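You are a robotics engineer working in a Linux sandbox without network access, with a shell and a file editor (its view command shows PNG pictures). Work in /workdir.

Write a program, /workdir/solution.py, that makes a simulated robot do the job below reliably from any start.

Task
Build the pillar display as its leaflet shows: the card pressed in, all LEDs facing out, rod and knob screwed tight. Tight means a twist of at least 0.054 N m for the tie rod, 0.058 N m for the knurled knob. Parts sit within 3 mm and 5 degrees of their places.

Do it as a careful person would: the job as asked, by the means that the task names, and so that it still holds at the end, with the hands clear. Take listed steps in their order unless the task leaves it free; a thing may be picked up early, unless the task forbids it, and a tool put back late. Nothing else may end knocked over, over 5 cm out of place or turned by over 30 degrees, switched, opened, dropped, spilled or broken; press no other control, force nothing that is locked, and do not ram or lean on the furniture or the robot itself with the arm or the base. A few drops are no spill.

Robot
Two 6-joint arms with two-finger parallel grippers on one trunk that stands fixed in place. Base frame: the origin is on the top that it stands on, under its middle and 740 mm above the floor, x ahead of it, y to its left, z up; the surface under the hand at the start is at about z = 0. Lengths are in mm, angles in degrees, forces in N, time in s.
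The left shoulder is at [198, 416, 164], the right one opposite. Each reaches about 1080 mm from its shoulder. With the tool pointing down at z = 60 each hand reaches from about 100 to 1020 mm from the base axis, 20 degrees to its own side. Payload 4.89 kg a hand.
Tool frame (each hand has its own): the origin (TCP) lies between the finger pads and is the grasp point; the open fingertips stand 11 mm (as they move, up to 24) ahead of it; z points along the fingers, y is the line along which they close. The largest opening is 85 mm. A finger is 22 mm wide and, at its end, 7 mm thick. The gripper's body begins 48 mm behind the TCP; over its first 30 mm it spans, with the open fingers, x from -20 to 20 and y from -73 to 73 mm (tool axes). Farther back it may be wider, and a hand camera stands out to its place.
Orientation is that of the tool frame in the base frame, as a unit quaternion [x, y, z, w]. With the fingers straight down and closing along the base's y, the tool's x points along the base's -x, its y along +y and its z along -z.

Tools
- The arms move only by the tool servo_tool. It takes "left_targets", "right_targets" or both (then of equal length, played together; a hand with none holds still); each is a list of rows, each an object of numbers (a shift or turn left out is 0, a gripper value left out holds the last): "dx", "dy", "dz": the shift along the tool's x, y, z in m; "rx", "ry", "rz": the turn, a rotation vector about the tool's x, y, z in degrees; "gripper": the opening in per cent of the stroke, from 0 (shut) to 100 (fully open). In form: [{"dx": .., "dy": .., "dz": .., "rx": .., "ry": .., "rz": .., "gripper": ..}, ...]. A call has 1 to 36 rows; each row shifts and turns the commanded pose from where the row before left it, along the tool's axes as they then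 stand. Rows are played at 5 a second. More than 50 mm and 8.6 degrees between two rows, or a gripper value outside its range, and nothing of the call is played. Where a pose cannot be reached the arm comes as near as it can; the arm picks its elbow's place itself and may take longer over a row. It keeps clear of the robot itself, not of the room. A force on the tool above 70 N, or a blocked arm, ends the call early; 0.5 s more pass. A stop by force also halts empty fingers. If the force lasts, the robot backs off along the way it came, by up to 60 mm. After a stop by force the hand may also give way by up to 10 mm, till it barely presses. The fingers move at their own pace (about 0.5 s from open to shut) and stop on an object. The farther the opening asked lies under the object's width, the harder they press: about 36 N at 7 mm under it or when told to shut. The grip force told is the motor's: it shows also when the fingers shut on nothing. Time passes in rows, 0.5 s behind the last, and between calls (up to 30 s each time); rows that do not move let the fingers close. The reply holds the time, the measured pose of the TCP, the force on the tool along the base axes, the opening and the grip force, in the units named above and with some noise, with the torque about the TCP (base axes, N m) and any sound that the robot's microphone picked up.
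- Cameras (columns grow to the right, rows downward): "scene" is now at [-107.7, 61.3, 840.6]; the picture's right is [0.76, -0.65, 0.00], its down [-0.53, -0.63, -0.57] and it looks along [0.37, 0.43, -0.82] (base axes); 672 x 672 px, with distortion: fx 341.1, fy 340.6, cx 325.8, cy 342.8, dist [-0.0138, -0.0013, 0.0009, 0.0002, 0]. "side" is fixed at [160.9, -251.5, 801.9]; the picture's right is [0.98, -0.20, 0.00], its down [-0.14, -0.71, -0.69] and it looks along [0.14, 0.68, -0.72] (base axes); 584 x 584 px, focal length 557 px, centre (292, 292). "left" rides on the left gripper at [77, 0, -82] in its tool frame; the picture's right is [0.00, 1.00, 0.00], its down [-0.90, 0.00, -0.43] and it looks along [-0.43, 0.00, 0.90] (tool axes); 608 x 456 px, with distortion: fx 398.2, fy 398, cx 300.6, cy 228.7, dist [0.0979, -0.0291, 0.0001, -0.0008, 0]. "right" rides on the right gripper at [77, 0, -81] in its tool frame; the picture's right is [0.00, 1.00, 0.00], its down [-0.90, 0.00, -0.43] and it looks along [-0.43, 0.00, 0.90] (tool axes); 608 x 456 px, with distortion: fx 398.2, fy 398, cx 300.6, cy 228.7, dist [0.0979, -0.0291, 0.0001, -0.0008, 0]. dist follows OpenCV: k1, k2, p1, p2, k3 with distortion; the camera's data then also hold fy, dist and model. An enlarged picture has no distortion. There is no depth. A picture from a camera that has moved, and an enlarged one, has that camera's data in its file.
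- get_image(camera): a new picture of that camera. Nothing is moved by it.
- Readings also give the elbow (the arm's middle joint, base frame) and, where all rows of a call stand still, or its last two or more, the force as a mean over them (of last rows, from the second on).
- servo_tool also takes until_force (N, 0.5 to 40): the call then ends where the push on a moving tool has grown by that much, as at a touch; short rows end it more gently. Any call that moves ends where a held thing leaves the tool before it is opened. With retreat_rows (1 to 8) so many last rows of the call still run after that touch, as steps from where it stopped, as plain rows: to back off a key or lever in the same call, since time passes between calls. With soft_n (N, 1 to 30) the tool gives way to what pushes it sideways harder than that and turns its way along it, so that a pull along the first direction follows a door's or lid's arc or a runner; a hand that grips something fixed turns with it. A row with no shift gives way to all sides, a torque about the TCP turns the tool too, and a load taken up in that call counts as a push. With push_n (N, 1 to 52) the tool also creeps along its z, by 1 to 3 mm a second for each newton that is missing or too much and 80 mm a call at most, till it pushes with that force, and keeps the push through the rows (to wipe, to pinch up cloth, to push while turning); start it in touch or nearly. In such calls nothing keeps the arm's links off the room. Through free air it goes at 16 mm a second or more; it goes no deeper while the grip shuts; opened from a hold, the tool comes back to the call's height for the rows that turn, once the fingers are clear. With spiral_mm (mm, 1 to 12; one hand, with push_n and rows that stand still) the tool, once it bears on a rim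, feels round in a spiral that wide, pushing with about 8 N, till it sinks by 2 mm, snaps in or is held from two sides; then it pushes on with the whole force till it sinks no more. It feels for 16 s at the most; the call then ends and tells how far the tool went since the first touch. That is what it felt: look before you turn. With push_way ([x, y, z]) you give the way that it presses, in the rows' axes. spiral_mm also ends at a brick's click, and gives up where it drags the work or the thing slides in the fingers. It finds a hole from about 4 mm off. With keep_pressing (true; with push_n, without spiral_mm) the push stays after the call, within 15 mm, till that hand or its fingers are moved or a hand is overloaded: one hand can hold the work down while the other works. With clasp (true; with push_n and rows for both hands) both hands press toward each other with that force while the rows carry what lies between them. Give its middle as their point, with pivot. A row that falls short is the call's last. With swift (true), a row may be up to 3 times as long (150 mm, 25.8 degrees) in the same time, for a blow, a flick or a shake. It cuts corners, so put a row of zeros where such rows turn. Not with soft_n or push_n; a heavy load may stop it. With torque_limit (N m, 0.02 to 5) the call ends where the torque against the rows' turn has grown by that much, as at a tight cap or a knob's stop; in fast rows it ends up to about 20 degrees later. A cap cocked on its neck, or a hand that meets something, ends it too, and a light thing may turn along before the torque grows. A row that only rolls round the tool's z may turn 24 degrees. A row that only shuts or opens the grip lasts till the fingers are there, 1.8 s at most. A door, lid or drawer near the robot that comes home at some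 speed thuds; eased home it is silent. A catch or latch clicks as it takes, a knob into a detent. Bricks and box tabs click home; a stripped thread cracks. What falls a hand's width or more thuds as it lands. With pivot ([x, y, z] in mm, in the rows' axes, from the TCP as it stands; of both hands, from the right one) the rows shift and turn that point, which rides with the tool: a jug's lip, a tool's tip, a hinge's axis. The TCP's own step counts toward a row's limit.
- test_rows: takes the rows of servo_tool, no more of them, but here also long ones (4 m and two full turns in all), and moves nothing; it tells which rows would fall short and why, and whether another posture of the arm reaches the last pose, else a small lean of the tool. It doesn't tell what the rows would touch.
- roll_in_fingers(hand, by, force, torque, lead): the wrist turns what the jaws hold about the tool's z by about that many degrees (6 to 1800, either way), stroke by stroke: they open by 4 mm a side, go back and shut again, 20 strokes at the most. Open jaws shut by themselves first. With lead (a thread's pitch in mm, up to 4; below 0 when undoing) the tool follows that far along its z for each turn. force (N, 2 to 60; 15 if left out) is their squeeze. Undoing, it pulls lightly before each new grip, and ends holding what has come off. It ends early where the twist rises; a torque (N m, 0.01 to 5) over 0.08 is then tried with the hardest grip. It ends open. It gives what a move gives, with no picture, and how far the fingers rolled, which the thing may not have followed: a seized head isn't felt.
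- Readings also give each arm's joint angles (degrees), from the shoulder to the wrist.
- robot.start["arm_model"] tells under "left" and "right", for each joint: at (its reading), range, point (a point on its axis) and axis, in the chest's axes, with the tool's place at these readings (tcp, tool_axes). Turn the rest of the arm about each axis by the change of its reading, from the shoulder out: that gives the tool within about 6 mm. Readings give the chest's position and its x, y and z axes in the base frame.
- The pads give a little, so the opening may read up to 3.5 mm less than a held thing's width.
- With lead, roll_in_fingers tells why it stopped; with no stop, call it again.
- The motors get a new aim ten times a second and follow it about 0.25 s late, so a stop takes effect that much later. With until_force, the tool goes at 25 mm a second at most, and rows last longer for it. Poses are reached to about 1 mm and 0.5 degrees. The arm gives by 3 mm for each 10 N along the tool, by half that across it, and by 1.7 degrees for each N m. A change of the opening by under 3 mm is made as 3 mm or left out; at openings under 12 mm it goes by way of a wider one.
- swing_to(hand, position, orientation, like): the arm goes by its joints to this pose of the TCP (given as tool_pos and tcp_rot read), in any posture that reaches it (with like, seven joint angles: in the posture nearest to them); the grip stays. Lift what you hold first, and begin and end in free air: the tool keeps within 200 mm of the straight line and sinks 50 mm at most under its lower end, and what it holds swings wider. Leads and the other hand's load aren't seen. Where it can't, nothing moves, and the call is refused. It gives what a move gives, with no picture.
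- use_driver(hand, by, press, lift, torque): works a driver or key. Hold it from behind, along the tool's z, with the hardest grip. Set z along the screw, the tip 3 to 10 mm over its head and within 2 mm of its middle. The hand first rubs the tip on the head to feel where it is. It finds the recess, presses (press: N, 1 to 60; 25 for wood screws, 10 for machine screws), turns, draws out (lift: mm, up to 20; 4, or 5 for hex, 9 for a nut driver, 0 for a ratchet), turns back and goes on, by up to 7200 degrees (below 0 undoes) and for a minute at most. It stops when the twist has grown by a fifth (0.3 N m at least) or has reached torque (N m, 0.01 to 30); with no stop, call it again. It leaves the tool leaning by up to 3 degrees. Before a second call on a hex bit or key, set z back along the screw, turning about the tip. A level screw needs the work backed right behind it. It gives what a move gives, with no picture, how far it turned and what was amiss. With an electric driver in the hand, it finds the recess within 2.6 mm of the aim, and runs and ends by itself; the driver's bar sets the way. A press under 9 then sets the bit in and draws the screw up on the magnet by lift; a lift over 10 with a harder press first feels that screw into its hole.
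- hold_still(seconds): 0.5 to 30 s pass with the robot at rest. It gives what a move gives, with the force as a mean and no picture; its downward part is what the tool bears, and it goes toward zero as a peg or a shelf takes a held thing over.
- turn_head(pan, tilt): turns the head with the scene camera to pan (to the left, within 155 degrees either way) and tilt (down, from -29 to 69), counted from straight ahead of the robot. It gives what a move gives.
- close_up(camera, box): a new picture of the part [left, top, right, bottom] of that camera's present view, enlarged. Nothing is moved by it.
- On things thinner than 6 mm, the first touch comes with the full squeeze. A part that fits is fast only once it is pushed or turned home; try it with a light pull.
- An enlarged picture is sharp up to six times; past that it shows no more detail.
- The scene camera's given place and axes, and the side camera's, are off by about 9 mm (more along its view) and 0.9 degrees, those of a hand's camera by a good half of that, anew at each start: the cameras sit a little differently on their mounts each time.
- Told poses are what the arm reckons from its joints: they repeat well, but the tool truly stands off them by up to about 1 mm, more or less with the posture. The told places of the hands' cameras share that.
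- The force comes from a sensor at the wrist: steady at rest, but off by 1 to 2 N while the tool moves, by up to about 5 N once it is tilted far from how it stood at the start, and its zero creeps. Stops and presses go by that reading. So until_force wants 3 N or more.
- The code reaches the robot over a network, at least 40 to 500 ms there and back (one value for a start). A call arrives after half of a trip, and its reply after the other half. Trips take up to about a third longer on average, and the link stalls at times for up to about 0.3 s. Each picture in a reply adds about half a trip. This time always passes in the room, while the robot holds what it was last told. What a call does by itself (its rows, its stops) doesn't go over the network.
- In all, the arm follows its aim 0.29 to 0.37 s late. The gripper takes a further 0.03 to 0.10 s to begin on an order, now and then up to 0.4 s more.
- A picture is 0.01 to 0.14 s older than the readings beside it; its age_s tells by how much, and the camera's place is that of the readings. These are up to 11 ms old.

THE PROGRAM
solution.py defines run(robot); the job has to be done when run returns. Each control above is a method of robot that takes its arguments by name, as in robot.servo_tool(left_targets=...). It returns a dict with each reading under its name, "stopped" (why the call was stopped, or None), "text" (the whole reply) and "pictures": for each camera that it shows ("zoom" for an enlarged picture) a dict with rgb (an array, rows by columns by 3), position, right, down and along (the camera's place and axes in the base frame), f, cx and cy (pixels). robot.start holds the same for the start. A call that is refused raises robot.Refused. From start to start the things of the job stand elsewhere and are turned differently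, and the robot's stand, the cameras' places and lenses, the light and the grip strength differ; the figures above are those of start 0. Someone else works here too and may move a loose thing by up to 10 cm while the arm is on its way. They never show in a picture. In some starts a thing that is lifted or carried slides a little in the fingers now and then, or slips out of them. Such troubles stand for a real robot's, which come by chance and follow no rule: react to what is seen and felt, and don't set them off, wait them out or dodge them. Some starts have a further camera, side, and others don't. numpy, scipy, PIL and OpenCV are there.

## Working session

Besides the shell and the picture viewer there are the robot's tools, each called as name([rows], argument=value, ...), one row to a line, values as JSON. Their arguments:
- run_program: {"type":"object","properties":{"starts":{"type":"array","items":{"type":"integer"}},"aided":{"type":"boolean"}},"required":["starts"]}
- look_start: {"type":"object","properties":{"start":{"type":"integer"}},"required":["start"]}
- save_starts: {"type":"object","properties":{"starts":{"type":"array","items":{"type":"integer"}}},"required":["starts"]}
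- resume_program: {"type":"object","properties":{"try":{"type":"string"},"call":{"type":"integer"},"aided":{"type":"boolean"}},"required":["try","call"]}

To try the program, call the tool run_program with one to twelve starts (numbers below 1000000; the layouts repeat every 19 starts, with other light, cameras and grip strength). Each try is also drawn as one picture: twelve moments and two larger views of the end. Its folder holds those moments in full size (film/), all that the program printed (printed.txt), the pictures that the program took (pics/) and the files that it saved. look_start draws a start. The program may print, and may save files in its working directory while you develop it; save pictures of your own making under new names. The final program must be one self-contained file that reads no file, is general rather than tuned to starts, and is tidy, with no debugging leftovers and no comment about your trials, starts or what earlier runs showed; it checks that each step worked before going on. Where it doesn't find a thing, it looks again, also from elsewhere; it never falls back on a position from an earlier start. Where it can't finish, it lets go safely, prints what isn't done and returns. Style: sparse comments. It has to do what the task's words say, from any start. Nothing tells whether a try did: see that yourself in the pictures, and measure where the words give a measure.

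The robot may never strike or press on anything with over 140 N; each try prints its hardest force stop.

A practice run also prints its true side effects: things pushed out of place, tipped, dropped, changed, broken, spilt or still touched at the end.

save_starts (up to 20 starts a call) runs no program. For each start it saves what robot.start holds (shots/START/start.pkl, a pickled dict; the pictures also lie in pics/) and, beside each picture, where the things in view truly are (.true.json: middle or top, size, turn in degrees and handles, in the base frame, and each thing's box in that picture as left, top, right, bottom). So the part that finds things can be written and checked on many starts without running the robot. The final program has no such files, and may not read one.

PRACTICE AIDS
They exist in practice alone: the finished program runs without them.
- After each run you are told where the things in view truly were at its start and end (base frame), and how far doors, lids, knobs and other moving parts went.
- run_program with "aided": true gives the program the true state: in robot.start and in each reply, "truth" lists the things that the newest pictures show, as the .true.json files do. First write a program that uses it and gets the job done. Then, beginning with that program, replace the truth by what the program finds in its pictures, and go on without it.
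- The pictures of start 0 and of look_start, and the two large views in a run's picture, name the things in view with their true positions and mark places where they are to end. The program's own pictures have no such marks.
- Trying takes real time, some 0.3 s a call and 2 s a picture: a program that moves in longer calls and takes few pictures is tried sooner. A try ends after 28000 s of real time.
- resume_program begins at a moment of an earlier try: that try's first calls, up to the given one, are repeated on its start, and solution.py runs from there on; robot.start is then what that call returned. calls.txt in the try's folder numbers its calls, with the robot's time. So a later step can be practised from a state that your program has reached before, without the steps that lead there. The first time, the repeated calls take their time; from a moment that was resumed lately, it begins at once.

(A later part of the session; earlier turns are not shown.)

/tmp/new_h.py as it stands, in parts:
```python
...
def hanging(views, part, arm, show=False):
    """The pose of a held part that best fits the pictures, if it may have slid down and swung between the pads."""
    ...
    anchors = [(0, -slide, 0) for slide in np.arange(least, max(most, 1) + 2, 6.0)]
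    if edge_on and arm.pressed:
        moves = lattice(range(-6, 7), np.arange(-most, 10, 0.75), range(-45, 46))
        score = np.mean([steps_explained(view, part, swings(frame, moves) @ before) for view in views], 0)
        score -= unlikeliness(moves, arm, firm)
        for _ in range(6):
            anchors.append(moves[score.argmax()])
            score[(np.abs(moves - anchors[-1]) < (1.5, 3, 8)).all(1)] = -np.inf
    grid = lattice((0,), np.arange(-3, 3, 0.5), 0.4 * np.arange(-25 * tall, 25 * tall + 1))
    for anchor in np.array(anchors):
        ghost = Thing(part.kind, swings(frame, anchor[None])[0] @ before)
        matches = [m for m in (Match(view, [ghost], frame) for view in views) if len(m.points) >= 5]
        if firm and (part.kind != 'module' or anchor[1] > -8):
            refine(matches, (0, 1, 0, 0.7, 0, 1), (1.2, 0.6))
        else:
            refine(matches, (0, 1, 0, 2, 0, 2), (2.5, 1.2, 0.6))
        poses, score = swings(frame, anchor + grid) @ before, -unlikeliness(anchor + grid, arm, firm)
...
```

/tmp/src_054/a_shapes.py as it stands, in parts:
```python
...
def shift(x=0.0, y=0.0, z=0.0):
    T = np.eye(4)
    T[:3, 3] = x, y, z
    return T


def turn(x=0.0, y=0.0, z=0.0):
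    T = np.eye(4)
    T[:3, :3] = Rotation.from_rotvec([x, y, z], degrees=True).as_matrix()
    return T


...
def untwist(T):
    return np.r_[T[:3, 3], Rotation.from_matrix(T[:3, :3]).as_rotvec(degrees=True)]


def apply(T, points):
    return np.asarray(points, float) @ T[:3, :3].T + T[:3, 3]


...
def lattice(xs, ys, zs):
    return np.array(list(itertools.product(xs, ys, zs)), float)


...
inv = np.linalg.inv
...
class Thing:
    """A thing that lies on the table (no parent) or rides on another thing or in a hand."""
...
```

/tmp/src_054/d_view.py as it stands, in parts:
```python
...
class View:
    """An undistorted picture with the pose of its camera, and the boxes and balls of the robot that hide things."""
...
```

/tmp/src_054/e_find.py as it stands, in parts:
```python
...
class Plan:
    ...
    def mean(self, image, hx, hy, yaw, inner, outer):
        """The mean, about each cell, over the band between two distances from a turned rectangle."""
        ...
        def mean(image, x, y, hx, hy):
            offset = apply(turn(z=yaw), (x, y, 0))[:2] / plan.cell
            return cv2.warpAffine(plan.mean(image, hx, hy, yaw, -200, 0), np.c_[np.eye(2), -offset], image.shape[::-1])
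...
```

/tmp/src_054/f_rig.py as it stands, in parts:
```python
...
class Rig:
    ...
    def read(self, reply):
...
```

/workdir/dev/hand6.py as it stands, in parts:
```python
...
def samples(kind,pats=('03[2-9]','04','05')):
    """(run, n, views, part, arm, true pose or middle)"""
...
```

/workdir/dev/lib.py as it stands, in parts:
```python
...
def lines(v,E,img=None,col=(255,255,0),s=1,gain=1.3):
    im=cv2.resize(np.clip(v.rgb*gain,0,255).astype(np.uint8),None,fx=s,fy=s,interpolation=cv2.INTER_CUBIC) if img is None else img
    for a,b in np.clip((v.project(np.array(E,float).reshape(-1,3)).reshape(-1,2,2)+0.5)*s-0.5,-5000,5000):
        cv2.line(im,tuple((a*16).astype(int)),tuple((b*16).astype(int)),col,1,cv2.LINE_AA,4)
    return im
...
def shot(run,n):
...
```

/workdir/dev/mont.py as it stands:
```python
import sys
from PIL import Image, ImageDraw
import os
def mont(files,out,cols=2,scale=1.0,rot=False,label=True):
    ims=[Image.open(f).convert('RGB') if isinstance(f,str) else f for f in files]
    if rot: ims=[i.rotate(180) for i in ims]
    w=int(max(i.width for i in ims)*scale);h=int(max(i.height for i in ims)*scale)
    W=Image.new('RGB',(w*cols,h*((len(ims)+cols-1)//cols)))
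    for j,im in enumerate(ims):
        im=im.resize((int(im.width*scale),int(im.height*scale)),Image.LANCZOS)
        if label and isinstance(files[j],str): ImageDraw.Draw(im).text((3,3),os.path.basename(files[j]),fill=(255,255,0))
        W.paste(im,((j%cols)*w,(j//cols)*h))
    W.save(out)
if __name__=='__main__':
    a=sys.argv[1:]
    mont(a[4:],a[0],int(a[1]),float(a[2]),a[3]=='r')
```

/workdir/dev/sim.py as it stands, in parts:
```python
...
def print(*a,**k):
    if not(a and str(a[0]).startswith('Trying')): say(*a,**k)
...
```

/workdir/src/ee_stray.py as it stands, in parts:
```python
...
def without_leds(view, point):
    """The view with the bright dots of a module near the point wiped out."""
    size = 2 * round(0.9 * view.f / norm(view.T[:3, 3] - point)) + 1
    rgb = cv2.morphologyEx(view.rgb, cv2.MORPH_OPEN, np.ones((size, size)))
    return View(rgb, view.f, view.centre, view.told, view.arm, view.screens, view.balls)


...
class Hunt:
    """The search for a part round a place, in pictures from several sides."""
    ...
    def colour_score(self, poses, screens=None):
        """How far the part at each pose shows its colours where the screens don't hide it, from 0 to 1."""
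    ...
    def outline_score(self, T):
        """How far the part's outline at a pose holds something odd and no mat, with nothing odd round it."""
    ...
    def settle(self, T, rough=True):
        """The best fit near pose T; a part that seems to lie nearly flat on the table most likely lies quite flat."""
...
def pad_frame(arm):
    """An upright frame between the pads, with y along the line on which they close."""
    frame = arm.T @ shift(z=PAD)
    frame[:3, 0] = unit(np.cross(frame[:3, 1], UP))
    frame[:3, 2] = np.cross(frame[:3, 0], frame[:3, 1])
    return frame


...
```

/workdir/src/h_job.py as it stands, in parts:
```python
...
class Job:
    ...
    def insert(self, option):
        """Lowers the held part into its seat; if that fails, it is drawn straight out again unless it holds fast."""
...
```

View /tmp/a.png

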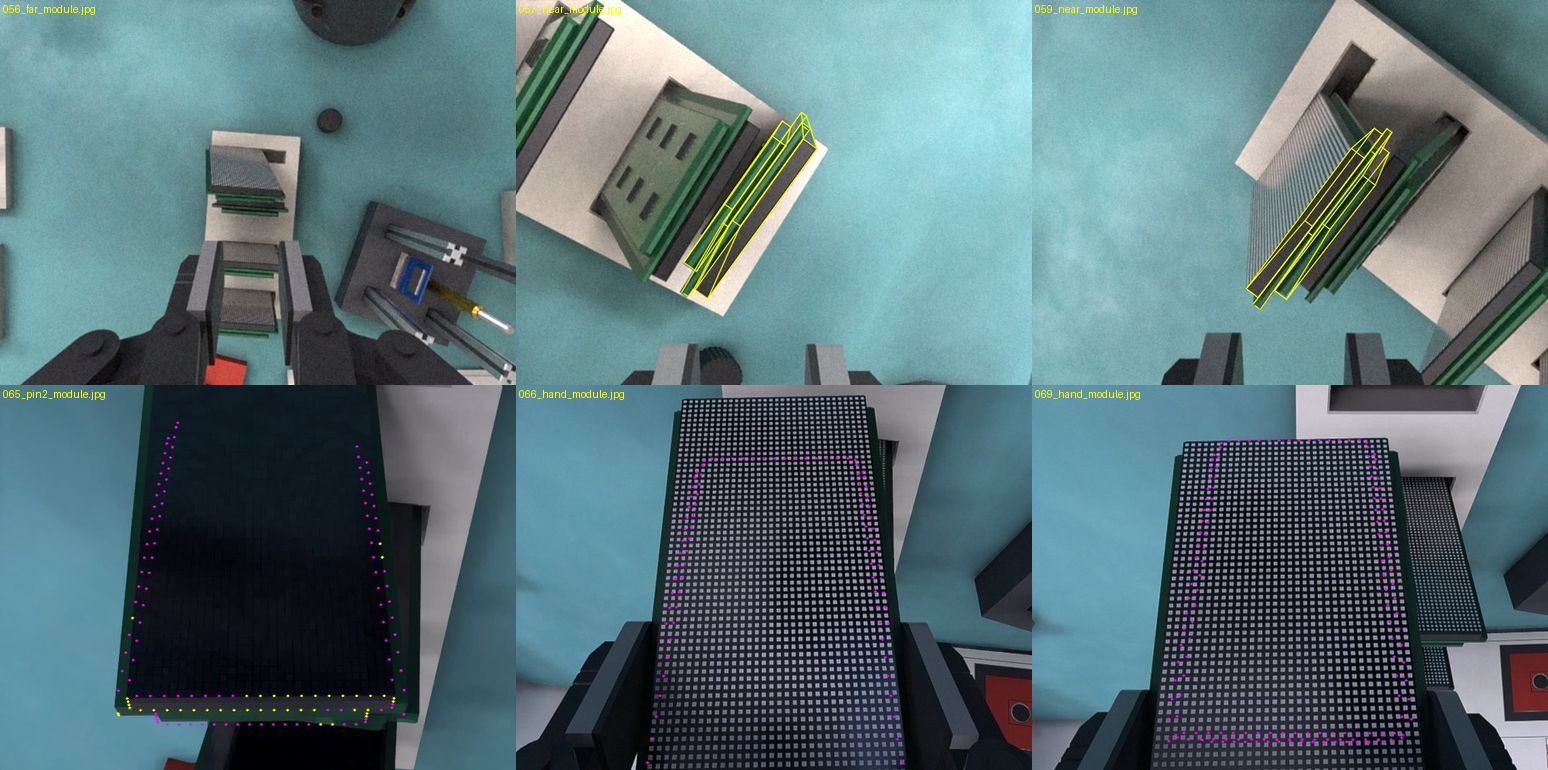

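```bash
cd /workdir; export OMP_NUM_THREADS=1 OPENBLAS_NUM_THREADS=1; cat dev/hunt_test.py | head -50; cat dev/notes.py | sed -n 1,70p
```

```text
import sys; sys.path.insert(0,'/workdir/dev')
from odd_data import *
import lib; cv2.setNumThreads(1)
kinds=sys.argv[1].split(','); opts=dict(a.split('=') for a in sys.argv[2:])
prev={}; part_,parts=map(int,opts.get('part','0/1').split('/')); I=[c for c in index() if c[2] in kinds]
if 'only' in opts: I=[c for c in I if f'{c[0][-2:]}_{c[1]}' in opts['only'].split(',')]
runs=sorted({c[0] for c in I})[part_::parts]
for c in I:
    if c[0] not in runs: continue
    views,th,tr,cc,seeds=case(*c); kind=c[2]; part=Thing(kind,np.eye(4)); t0=time.time()
    if len(views)<2: continue
    if c[3]=='near': seeds=[T for s,T in prev.get(c[0],[]) if norm(apply(T,part.shape.bounds.mean(0))[:2]-cc)<70][:6]
    R=Hunt(views,part,cc,th,board(c[0])).candidates(seeds); H=[]
    if c[3]=='far': prev[c[0]]=R
    for s,T in R:
        mid=apply(T,part.shape.bounds.mean(0)); d=dt=99
        if tr:
            t=min(tr,key=lambda t:norm(t['centre']-mid)); tilt=math.degrees(math.acos(np.clip(T[2,2],-1,1))); d=norm(t['centre']-mid)
            dt=min(abs(tilt-t['tilt']),abs(180-tilt-t['tilt'])); z=apply(T,lattice(*part.shape.bounds.T))[:,2]
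            if kind in('module','card','cap'): dt=max(dt,np.abs(np.array([z.min(),z.max()])-t['foot_top_z']).max()/1.5)
        H.append((s,d,dt))
    f=lambda L:'-' if not L else '%.2f d%.1f a%.1f'%L[0]
    g=[h for h in H if h[1]<3.5 and h[2]<4.5]; w=[h for h in H if h[1]>7 or h[2]>10]
    print(c[0][1:3],c[0][-2:],c[1],kind,c[3],[t['tilt'] for t in tr],'|',f(g),'|',f(w),'| top',f(H) if H and not(g and g[0]==H[0]) else '',f'{time.time()-t0:.0f}s',flush=True)
import pickle,time,os
np.set_printoptions(precision=2,suppress=True,linewidth=200)
NOTES={'n':0,'job':None,'log':None}
def start_notes(job):
    NOTES['job']=job; NOTES['log']=open('log.txt','w'); NOTES['trace']=open('trace.txt','w'); NOTES['t0']=time.time(); os.makedirs('dbg',exist_ok=True)
def note(*a,match=None,view=None,more=None,pose=None,extra=None):
    job=NOTES['job']; a=list(a)
    if job is None: return
    if match is not None or view is not None:
        NOTES['n']+=1; name=f"dbg/{NOTES['n']:03d}_{a[0]}_{a[1]}"; v=view or match.view
        im=np.clip(v.rgb*1.5,0,255).astype(np.uint8)
        if match is not None:
            for p,f in zip(match.pixels(match.x),match.fits): cv2.circle(im,tuple((p*16).astype(int)),16,(255,255,0) if f else (255,0,255),-1,cv2.LINE_AA,4)
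            a+=[f'n={len(match.points)} s={match.support():.2f}',match.x]
        a+=[f"#{NOTES['n']}"]
        if pose is not None:
            g=Thing(a[1],pose)
            for p,q in v.project(apply(pose,edges_of(g,v.T[:3,3]))): cv2.line(im,tuple((p*16).astype(int)),tuple((q*16).astype(int)),(255,255,0),1,cv2.LINE_AA,4)
        cv2.imwrite(name+'.jpg',im[...,::-1],[cv2.IMWRITE_JPEG_QUALITY,88])
        th=job.world.things
        pickle.dump(dict(rgb=v.rgb.astype(np.uint8),f=v.f,centre=v.centre,told=v.told,eye=None if v.arm is None else v.arm.eye,screens=v.screens,balls=v.balls,ends=job.sight.ends,
            things=[(t.kind,t.T,th.index(t.parent) if t.parent in th else ('arm' if t.parent else None)) for t in th],
            chosen=[] if match is None else [th.index(t) for t in match.things if t in th],frame=None if match is None else match.frame,truth=NOTES.get('truth'),extra=extra or NOTES.get('extra'),pose=pose,more=[dict(rgb=w.rgb.astype(np.uint8),f=w.f,centre=w.centre,T=w.T,screens=w.screens,balls=w.balls) for w in more or []]),open(name+'.pkl','wb'))
    print(f"{job.rig.reply['time_s']:.0f}",*a,file=NOTES['log'],flush=True)
def trace(rig,arm,rows,options):
    if NOTES['job'] is None: return
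    r=rig.reply
    print(r['time_s'],arm.name[0],len(rows),options,arm.T[:3,3],arm.opening,r[arm.name+'_wrist_force'],(r['stopped'] or '')[:110],r.get('heard',''),{k:v for k,v in r.items() if k not in rig.robot.start and k not in ('heard','stopped','truth') and 'mean' not in k} or '',file=NOTES['trace'],flush=True)
def errs(arm,goal,n):
    if NOTES['job'] is None: return
    f=lambda A,B:np.r_[A[:3,3]-B[:3,3],Rotation.from_matrix(A[:3,:3]@B[:3,:3].T).as_rotvec(degrees=True)].round(3).tolist()
    print(repr((arm.name,n,f(goal,arm.aim),f(arm.T,goal),arm.config(arm.T).round(3).tolist())),file=open('errs.txt','a'))

TRUE={'card':'player card','rod':'tie rod','post':'corner post','module':'narrow led module','cap':'pillar cap','knob':'knurled knob','base':'pillar base','holder':'post holder','rack':'module holder'}
class Spy:
    def __init__(self,robot): self.r=robot
    def __getattr__(self,k):
        f=getattr(self.r,k)
        if k!='close_up': return f
        def g(**a):
            r=f(**a); NOTES['truth']=r.get('truth'); return r
        return g
def truth(part,T=None):
    if T is not None: part=Thing(part.kind,T)
    t=NOTES.get('truth')
    if not t: return ''
    if isinstance(t,dict): t=t.get('things',[])
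    mid=apply(part.T,part.shape.bounds.mean(0))
    c=[(np.array(x['centre'])-mid,x) for x in t if x['name']==TRUE[part.kind]]
    if not c: return 'TRUE none'
    d,x=min(c,key=lambda e:norm(e[0]))
    return f"TRUE {np.round(d@part.T[:3,:3],1)} tilt {x.get('tilt')}"
```

```bash
cd /workdir; export OMP_NUM_THREADS=1 OPENBLAS_NUM_THREADS=1; cat dev/odd_data.py | head -50; cat > /tmp/h1.py <<'E'
import sys; sys.path.insert(0,'/workdir/dev')
from lib import *
run='057_start145'
def load(n):
    v,th,ch,d=shot(run,n)
    views=[View(w['rgb'],w['f'],w['centre'],w['T'],None,w['screens'],w['balls']) for w in d['more']]
    return views,th,d
ims=[]
for n in (57,59):
    views,th,d=load(n); T0=d['pose']; part=Thing('module',T0)
    H=Hunt(views,part,T0[:2,3],th,[])
    print(n,len(views),untwist(T0),H.settle(T0)[0])
    R=[]
    for a in range(-40,41,5):
        top=shift(z=120)
        s,T=H.settle(T0@top@turn(x=a)@inv(top)); R.append((s,T))
        print('  ',a,f'{s:.2f}',untwist(T),f'{H.outline_score(T):.2f} {H.colour_score(T[None],H.screens)[0]:.2f}')
    T=max(R,key=lambda r:r[0])[1]
    for v in views[:3]:
        im=lines(v,apply(T0,part.shape.edges),col=(255,0,255)); im=lines(v,apply(T,part.shape.edges),img=im)
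        ims.append(cv2.resize(im,(560,420)))
Image.fromarray(np.vstack([np.hstack(ims[:3]),np.hstack(ims[3:6])])).save('/tmp/a.png')
E
python3 /tmp/h1.py
```

```text
import sys,glob,re; sys.path.insert(0,'/workdir/dev')
from lib import *
TRUE={'card':'player card','rod':'tie rod','post':'corner post','module':'narrow led module','cap':'pillar cap','knob':'knurled knob'}
def leaflet(run):
    l=[l for l in open(f'/workdir/runs/{run}/log.txt') if ' leaflet [' in l][-1]
    x,y,a=map(float,re.search(r'\[(.*)\]',l).group(1).split()); return flat(x,y,a+90)@shift(-97)
def board(run): return [(leaflet(run)@turn(y=35),np.array([[(-14,-228,-10),(60,228,345)]],float))]
def lost(kind,th,ds):
    tr={}
    for D in ds:
        t=D['truth'] or []; t=t.get('things',[]) if isinstance(t,dict) else t
        for x in t:
            if x['name']==TRUE[kind] and all(norm(np.array(x['centre'])-apply(q.T,q.shape.bounds.mean(0)))>9 for q in th if q.kind==kind): tr[tuple(x['centre'])]=x
    return list(tr.values())
def index():
    out=[]
    for d in sorted(glob.glob('/workdir/runs/0[34]*')):
        run=d.split('/')[-1]; k=0
        if not glob.glob(d+'/log.txt'): continue
        for l in open(d+'/log.txt'):
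            w=l.split()
            if w[1]=='drop' and w[3]=='3': out.append((run,int(w[-1][1:]),w[2],'drop'))
            if w[1] in('far','near') and w[2]!='knob' and w[-1][0]=='#':
                k+=1
                if k<=26: out.append((run,int(w[-1][1:]),w[2],w[1]))
    return out
def case(run,n,kind,what):
    if what=='drop':
        S=[shot(run,k) for k in range(n-3,n+1)]; th=S[-1][1]; D=S[-1][3]
        return [s[0] for s in S],th,lost(kind,th,[s[3] for s in S]),D['extra']['fell'][:2,3],[D['extra']['home']]
    v,th,ch,D=shot(run,n); views=[View(m['rgb'],m['f'],m['centre'],m['T'],None,m['screens'],m['balls']) for m in D['more']]
    l=[l for l in open(f'/workdir/runs/{run}/log.txt') if l.rstrip().endswith(f'#{n}')][0]
    if what=='far': c=np.array(re.search(r'\[([^\]]*)\]',l).group(1).split(),float)
    else:
        T=views[0].T; r=np.array([(*(np.array([304,228])-views[0].centre)/views[0].f,1)])[0]@T[:3,:3].T; c=(T[:3,3]+r*(20-T[2,3])/r[2])[:2]
    return views,th,lost(kind,th,[D]),c,[] if D['pose'] is None else [D['pose']]
if __name__=='__main__':
    I=index(); import collections; print(len(I),collections.Counter((k,w) for _,_,k,w in I))
57 3 [267.15 281.28  27.92 -24.43   9.6  -94.47] 0.1899639111646595
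   -40 0.03 [209.28 298.95  77.69 -50.56  42.53 -90.22] 0.21 0.40
   -35 0.03 [210.53 297.03  74.38 -50.24  40.44 -90.42] 0.22 0.37
   -30 0.00 [223.25 294.34  60.48 -42.82  33.42 -92.28] 0.30 0.55
   -25 0.00 [230.71 291.97  53.21 -39.24  28.9  -93.19] 0.34 0.63
   -20 0.06 [238.99 290.29  43.38 -34.66  24.35 -94.03] 0.40 0.57
   -15 0.11 [250.01 285.38  35.79 -31.07  17.58 -94.43] 0.48 0.68
   -10 0.11 [250.04 285.59  35.41 -30.83  17.7  -94.57] 0.48 0.68
   -5 0.15 [259.67 283.86  30.83 -26.94  13.33 -94.74] 0.52 0.80
   0 0.19 [267.22 281.27  27.93 -24.41   9.57 -94.46] 0.57 0.76
   5 0.17 [272.97 280.71  25.9  -22.19   7.1  -94.77] 0.57 0.72
   10 0.26 [287.62 278.14  22.52 -16.95   0.79 -94.57] 0.96 0.56
   15 0.19 [297.12 276.62  21.53 -13.68  -3.22 -94.3 ] 0.94 0.34
   20 0.21 [308.74 275.31  21.95  -9.68  -7.73 -93.24] 0.93 0.50
   25 0.19 [313.39 274.51  22.07  -8.3   -9.86 -93.35] 0.92 0.50
   30 0.00 [329.19 279.52  22.88  -0.26 -13.61 -92.27] 0.87 0.14
   35 0.10 [336.61 278.76  24.68   2.41 -16.76 -92.03] 0.87 0.07
   40 0.06 [350.1  281.93  27.22   8.64 -20.73 -90.54] 0.62 0.06
59 3 [297.9  279.52  20.9  -12.35  -1.99 -94.66] 0.4162747558830275
   -40 0.04 [227.33 289.93  53.57 -40.43  29.62 -92.57] 0.33 0.40
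   -35 0.00 [238.04 286.75  46.89 -36.17  23.77 -93.52] 0.43 0.64
   -30 0.09 [240.58 284.08  44.97 -37.23  20.94 -96.63] 0.46 0.64
   -25 0.17 [253.57 282.69  37.57 -30.36  16.32 -92.91] 0.59 0.97
   -20 0.30 [265.53 281.1   28.61 -25.22  10.56 -94.67] 0.73 0.97
   -15 0.40 [266.79 281.2   28.14 -24.58  10.16 -94.44] 0.74 0.97
   -10 0.30 [275.92 280.29  25.03 -21.22   6.18 -95.01] 0.74 0.97
   -5 0.45 [285.   279.98  22.75 -17.36   2.92 -94.93] 0.93 0.96
   0 0.41 [297.9  279.53  20.92 -12.36  -1.99 -94.65] 0.93 0.96
   5 0.38 [304.16 279.49  20.38  -9.84  -4.28 -94.53] 0.93 0.96
   10 0.37 [317.57 279.52  20.98  -4.44  -9.06 -94.26] 0.93 0.96
   15 0.00 [328.27 279.66  22.1   -0.14 -13.03 -93.76] 0.93 0.50
   20 0.18 [336.58 279.61  23.39   2.86 -16.42 -92.64] 0.90 0.50
   25 0.11 [348.13 275.69  27.6    5.87 -22.57 -91.47] 0.58 0.50
   30 0.06 [362.04 275.34  33.68  11.3  -28.47 -90.04] 0.52 0.05
   35 0.05 [364.77 277.32  33.91  12.91 -28.67 -89.45] 0.51 0.02
   40 0.05 [376.73 278.4   41.38  18.54 -33.58 -88.03] 0.47 0.02
```

View /tmp/a.png

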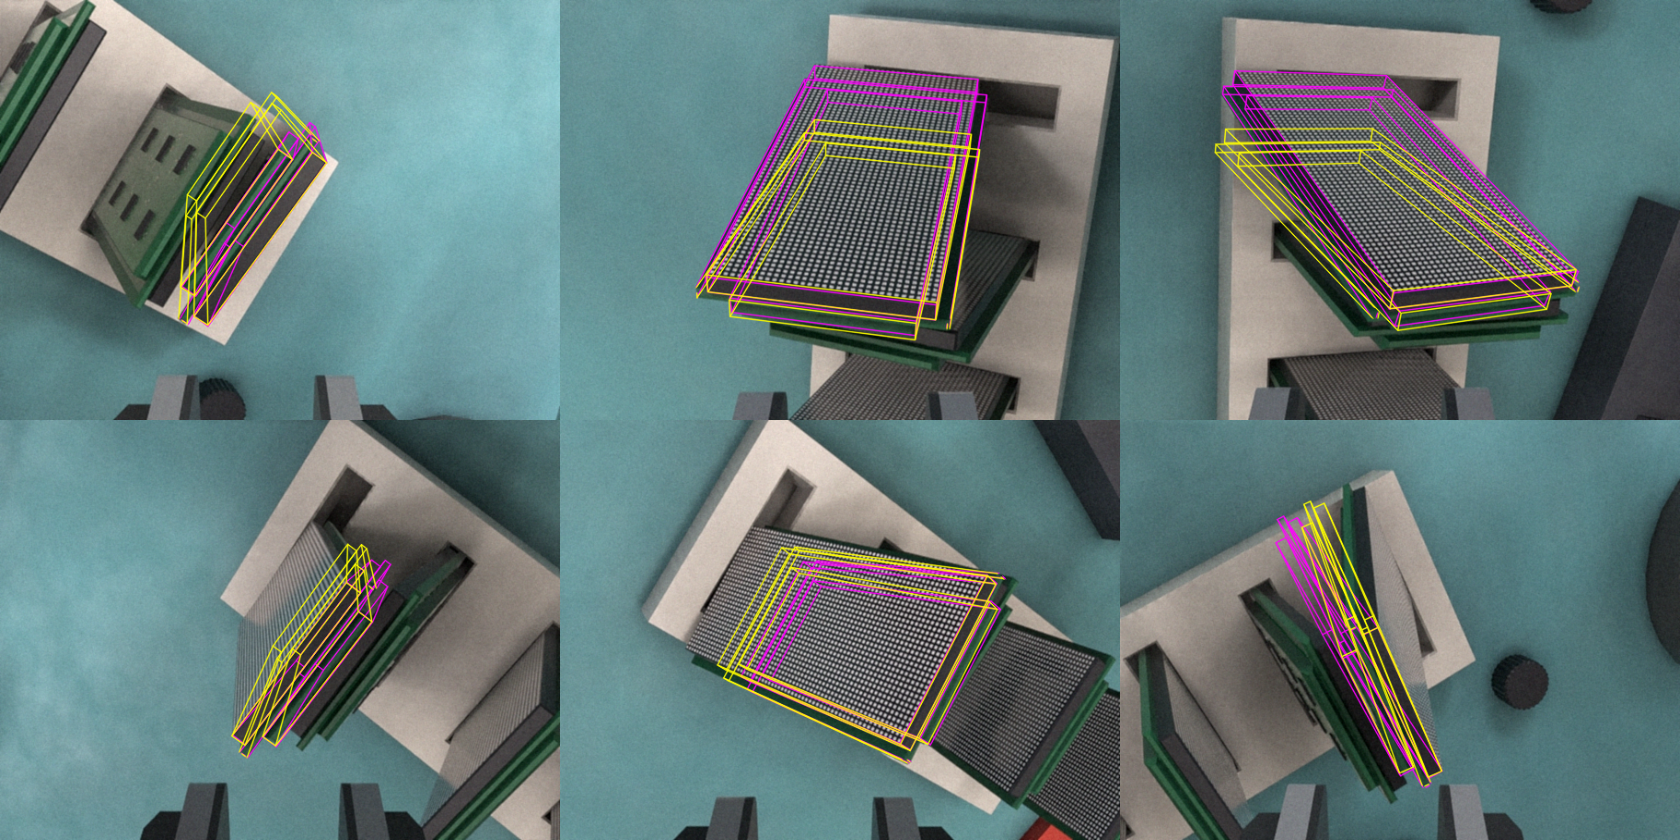

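```bash
cd /workdir; export OMP_NUM_THREADS=1 OPENBLAS_NUM_THREADS=1; python3 - <<'E'
s=open('/tmp/new_h.py').read()
s=s.replace("""    grid = lattice((0,), np.arange(-3, 3, 0.5)""","""    elif tall and arm.pressed:
        anchors += [(0, z, a) for _, z, _ in anchors for a in (-36, -18, 18, 36)]
    if part.kind == 'module' and not edge_on and NOLED:
        views = [without_leds(view, frame[:3, 3]) for view in views]
    grid = lattice((0,), np.arange(-3, 3, 0.5)""")
s="import os; NOLED=os.environ.get('L')=='1'\n"+s
open('/tmp/new_h.py','w').write(s)
E
cat > /tmp/c7.py <<'E'
import sys,os; sys.path.insert(0,'/workdir/dev')
from hand6 import *
exec(open('/tmp/new_h.py').read())
kind=sys.argv[1]
for run,n,views,part,arm,T,true,aided in samples(kind,('03[4-9]','04','05')):
    if arm.opening<30 or run=='057_start145' and n>69: continue
    arm.slid=0; arm.pressed=True; t0=time.time()
    got=hanging(views,part,arm); f=pad_frame(arm)
    mid=part.shape.bounds.mean(0)
    e=(true-apply(got,mid))@got[:3,:3]; eo=(true-apply(T,mid))@T[:3,:3]
    print(run,n,len(views),untwist(inv(f)@got@inv(part.T)@f)[[0,2,4]],'logged',untwist(inv(f)@T@inv(part.T)@f)[[0,2,4]], f'err {e} was {eo}' if aided else '',f'{time.time()-t0:.1f}',flush=True)
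E
(L=0 python3 /tmp/c7.py module > /tmp/o1.txt 2>&1 & L=1 python3 /tmp/c7.py module > /tmp/o2.txt 2>&1; wait); wc -l /tmp/o1.txt; cut -c1-150 /tmp/o1.txt; cut -c1-45 /tmp/o2.txt | paste - - -
```

```text
19 /tmp/o1.txt
043_start71 117 1 [-0.25  0.98 -0.  ] logged [-0.31  1.28 -0.03] err [-0.    0.86 -1.  ] was [ 0.   0.9 -1.3] 1.3
043_start71 123 1 [-0.09  0.6  -0.16] logged [-0.05  0.45 -0.16] err [ 0.2   1.44 -1.85] was [ 0.2  1.4 -1.7] 1.4
043_start71 128 1 [-0.21  0.94  0.69] logged [-0.21  0.93  0.68] err [0.8  0.89 0.7 ] was [0.8 0.9 0.7] 0.5
044_start100 72 1 [ 0.07 -0.92 -0.86] logged [ 0.2  -0.9  -0.71]  1.3
044_start100 73 2 [ 0.05 -0.92 -0.91] logged [ 0.18 -0.9  -0.8 ]  2.3
044_start100 106 1 [ 0.01 -1.32 -0.04] logged [-0.02 -1.24  0.36]  3.2
045_start79 81 1 [-0.43 -6.26 -0.35] logged [-0.33 -6.31 -0.3 ] err [-0.23 -1.37 -1.35] was [-0.2 -1.3 -1.3] 1.4
045_start79 82 2 [-0.6  -6.17 -0.46] logged [-0.61 -6.17 -0.46] err [-0.23 -1.3  -1.5 ] was [-0.2 -1.3 -1.5] 2.4
045_start79 99 1 [-0.32 -4.93  4.92] logged [-0.83 -5.66  4.74] err [ 0.2  -0.31  1.91] was [ 0.2 -0.7  2.7] 2.0
045_start79 100 2 [-0.65 -5.39  4.82] logged [-1.01 -5.93  4.7 ] err [ 0.2  -0.92  2.32] was [ 0.2 -1.2  2.9] 3.6
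045_start79 110 1 [-0.13  0.56 -1.93] logged [-0.13  0.57 -1.93] err [-0.09 -1.9  -1.29] was [-0.1 -1.9 -1.3] 1.5
045_start79 111 2 [-0.13  0.72 -1.88] logged [-0.13  0.72 -1.88] err [-0.19 -1.8  -0.8 ] was [-0.2 -1.8 -0.8] 2.9
051_start113 85 1 [-0.21  3.17  6.14] logged [ 0.18 -0.78  0.12]  1.5
051_start113 90 1 [-0.17  0.55 -0.15] logged [-0.18  0.55 -0.15]  2.8
054_start128 68 1 [-0.28 -2.7  -0.17] logged [-0.28 -2.7  -0.17]  1.4
054_start128 69 2 [-0.62 -2.7  -0.38] logged [-0.63 -2.7  -0.38]  2.4
057_start145 66 1 [  0.16 -15.23  14.95] logged [  0.18 -41.9    3.4 ]  1.7
057_start145 67 2 [  0.29 -41.95   3.27] logged [  0.3  -41.96   3.28]  2.8
057_start145 69 1 [0.   0.08 0.28] logged [0.01 0.08 0.29]  0.5
043_start71 117 1 [-0.34  1.38 -0.02] logged 	043_start71 123 1 [ 0.06 -0.09 -0.08] logged 	043_start71 128 1 [-0.17  0.31  0.94] logged 
044_start100 72 1 [ 0.05 -0.92 -0.88] logged 	044_start100 73 2 [ 0.09 -0.92 -0.88] logged 	044_start100 106 1 [-0.01 -1.17  0.75] logged
045_start79 81 1 [-0.13 -6.36 -0.21] logged [	045_start79 82 2 [-0.37 -6.24 -0.35] logged [	045_start79 99 1 [-0.44 -4.99  4.88] logged [
045_start79 100 2 [-0.69 -5.36  4.81] logged 	045_start79 110 1 [-0.09  0.93 -1.87] logged 	045_start79 111 2 [-0.09  1.09 -1.84] logged 
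051_start113 85 1 [0.24 0.57 0.75] logged [ 0	051_start113 90 1 [-0.12 -0.65  0.23] logged 	054_start128 68 1 [-0.28 -2.71 -0.19] logged 
054_start128 69 2 [-0.62 -2.71 -0.4 ] logged 	057_start145 66 1 [ -0.04 -15.59  14.46] logg	057_start145 67 2 [  0.05 -10.89  16.73] logg
057_start145 69 1 [0.01 3.75 1.49] logged [0.		
```

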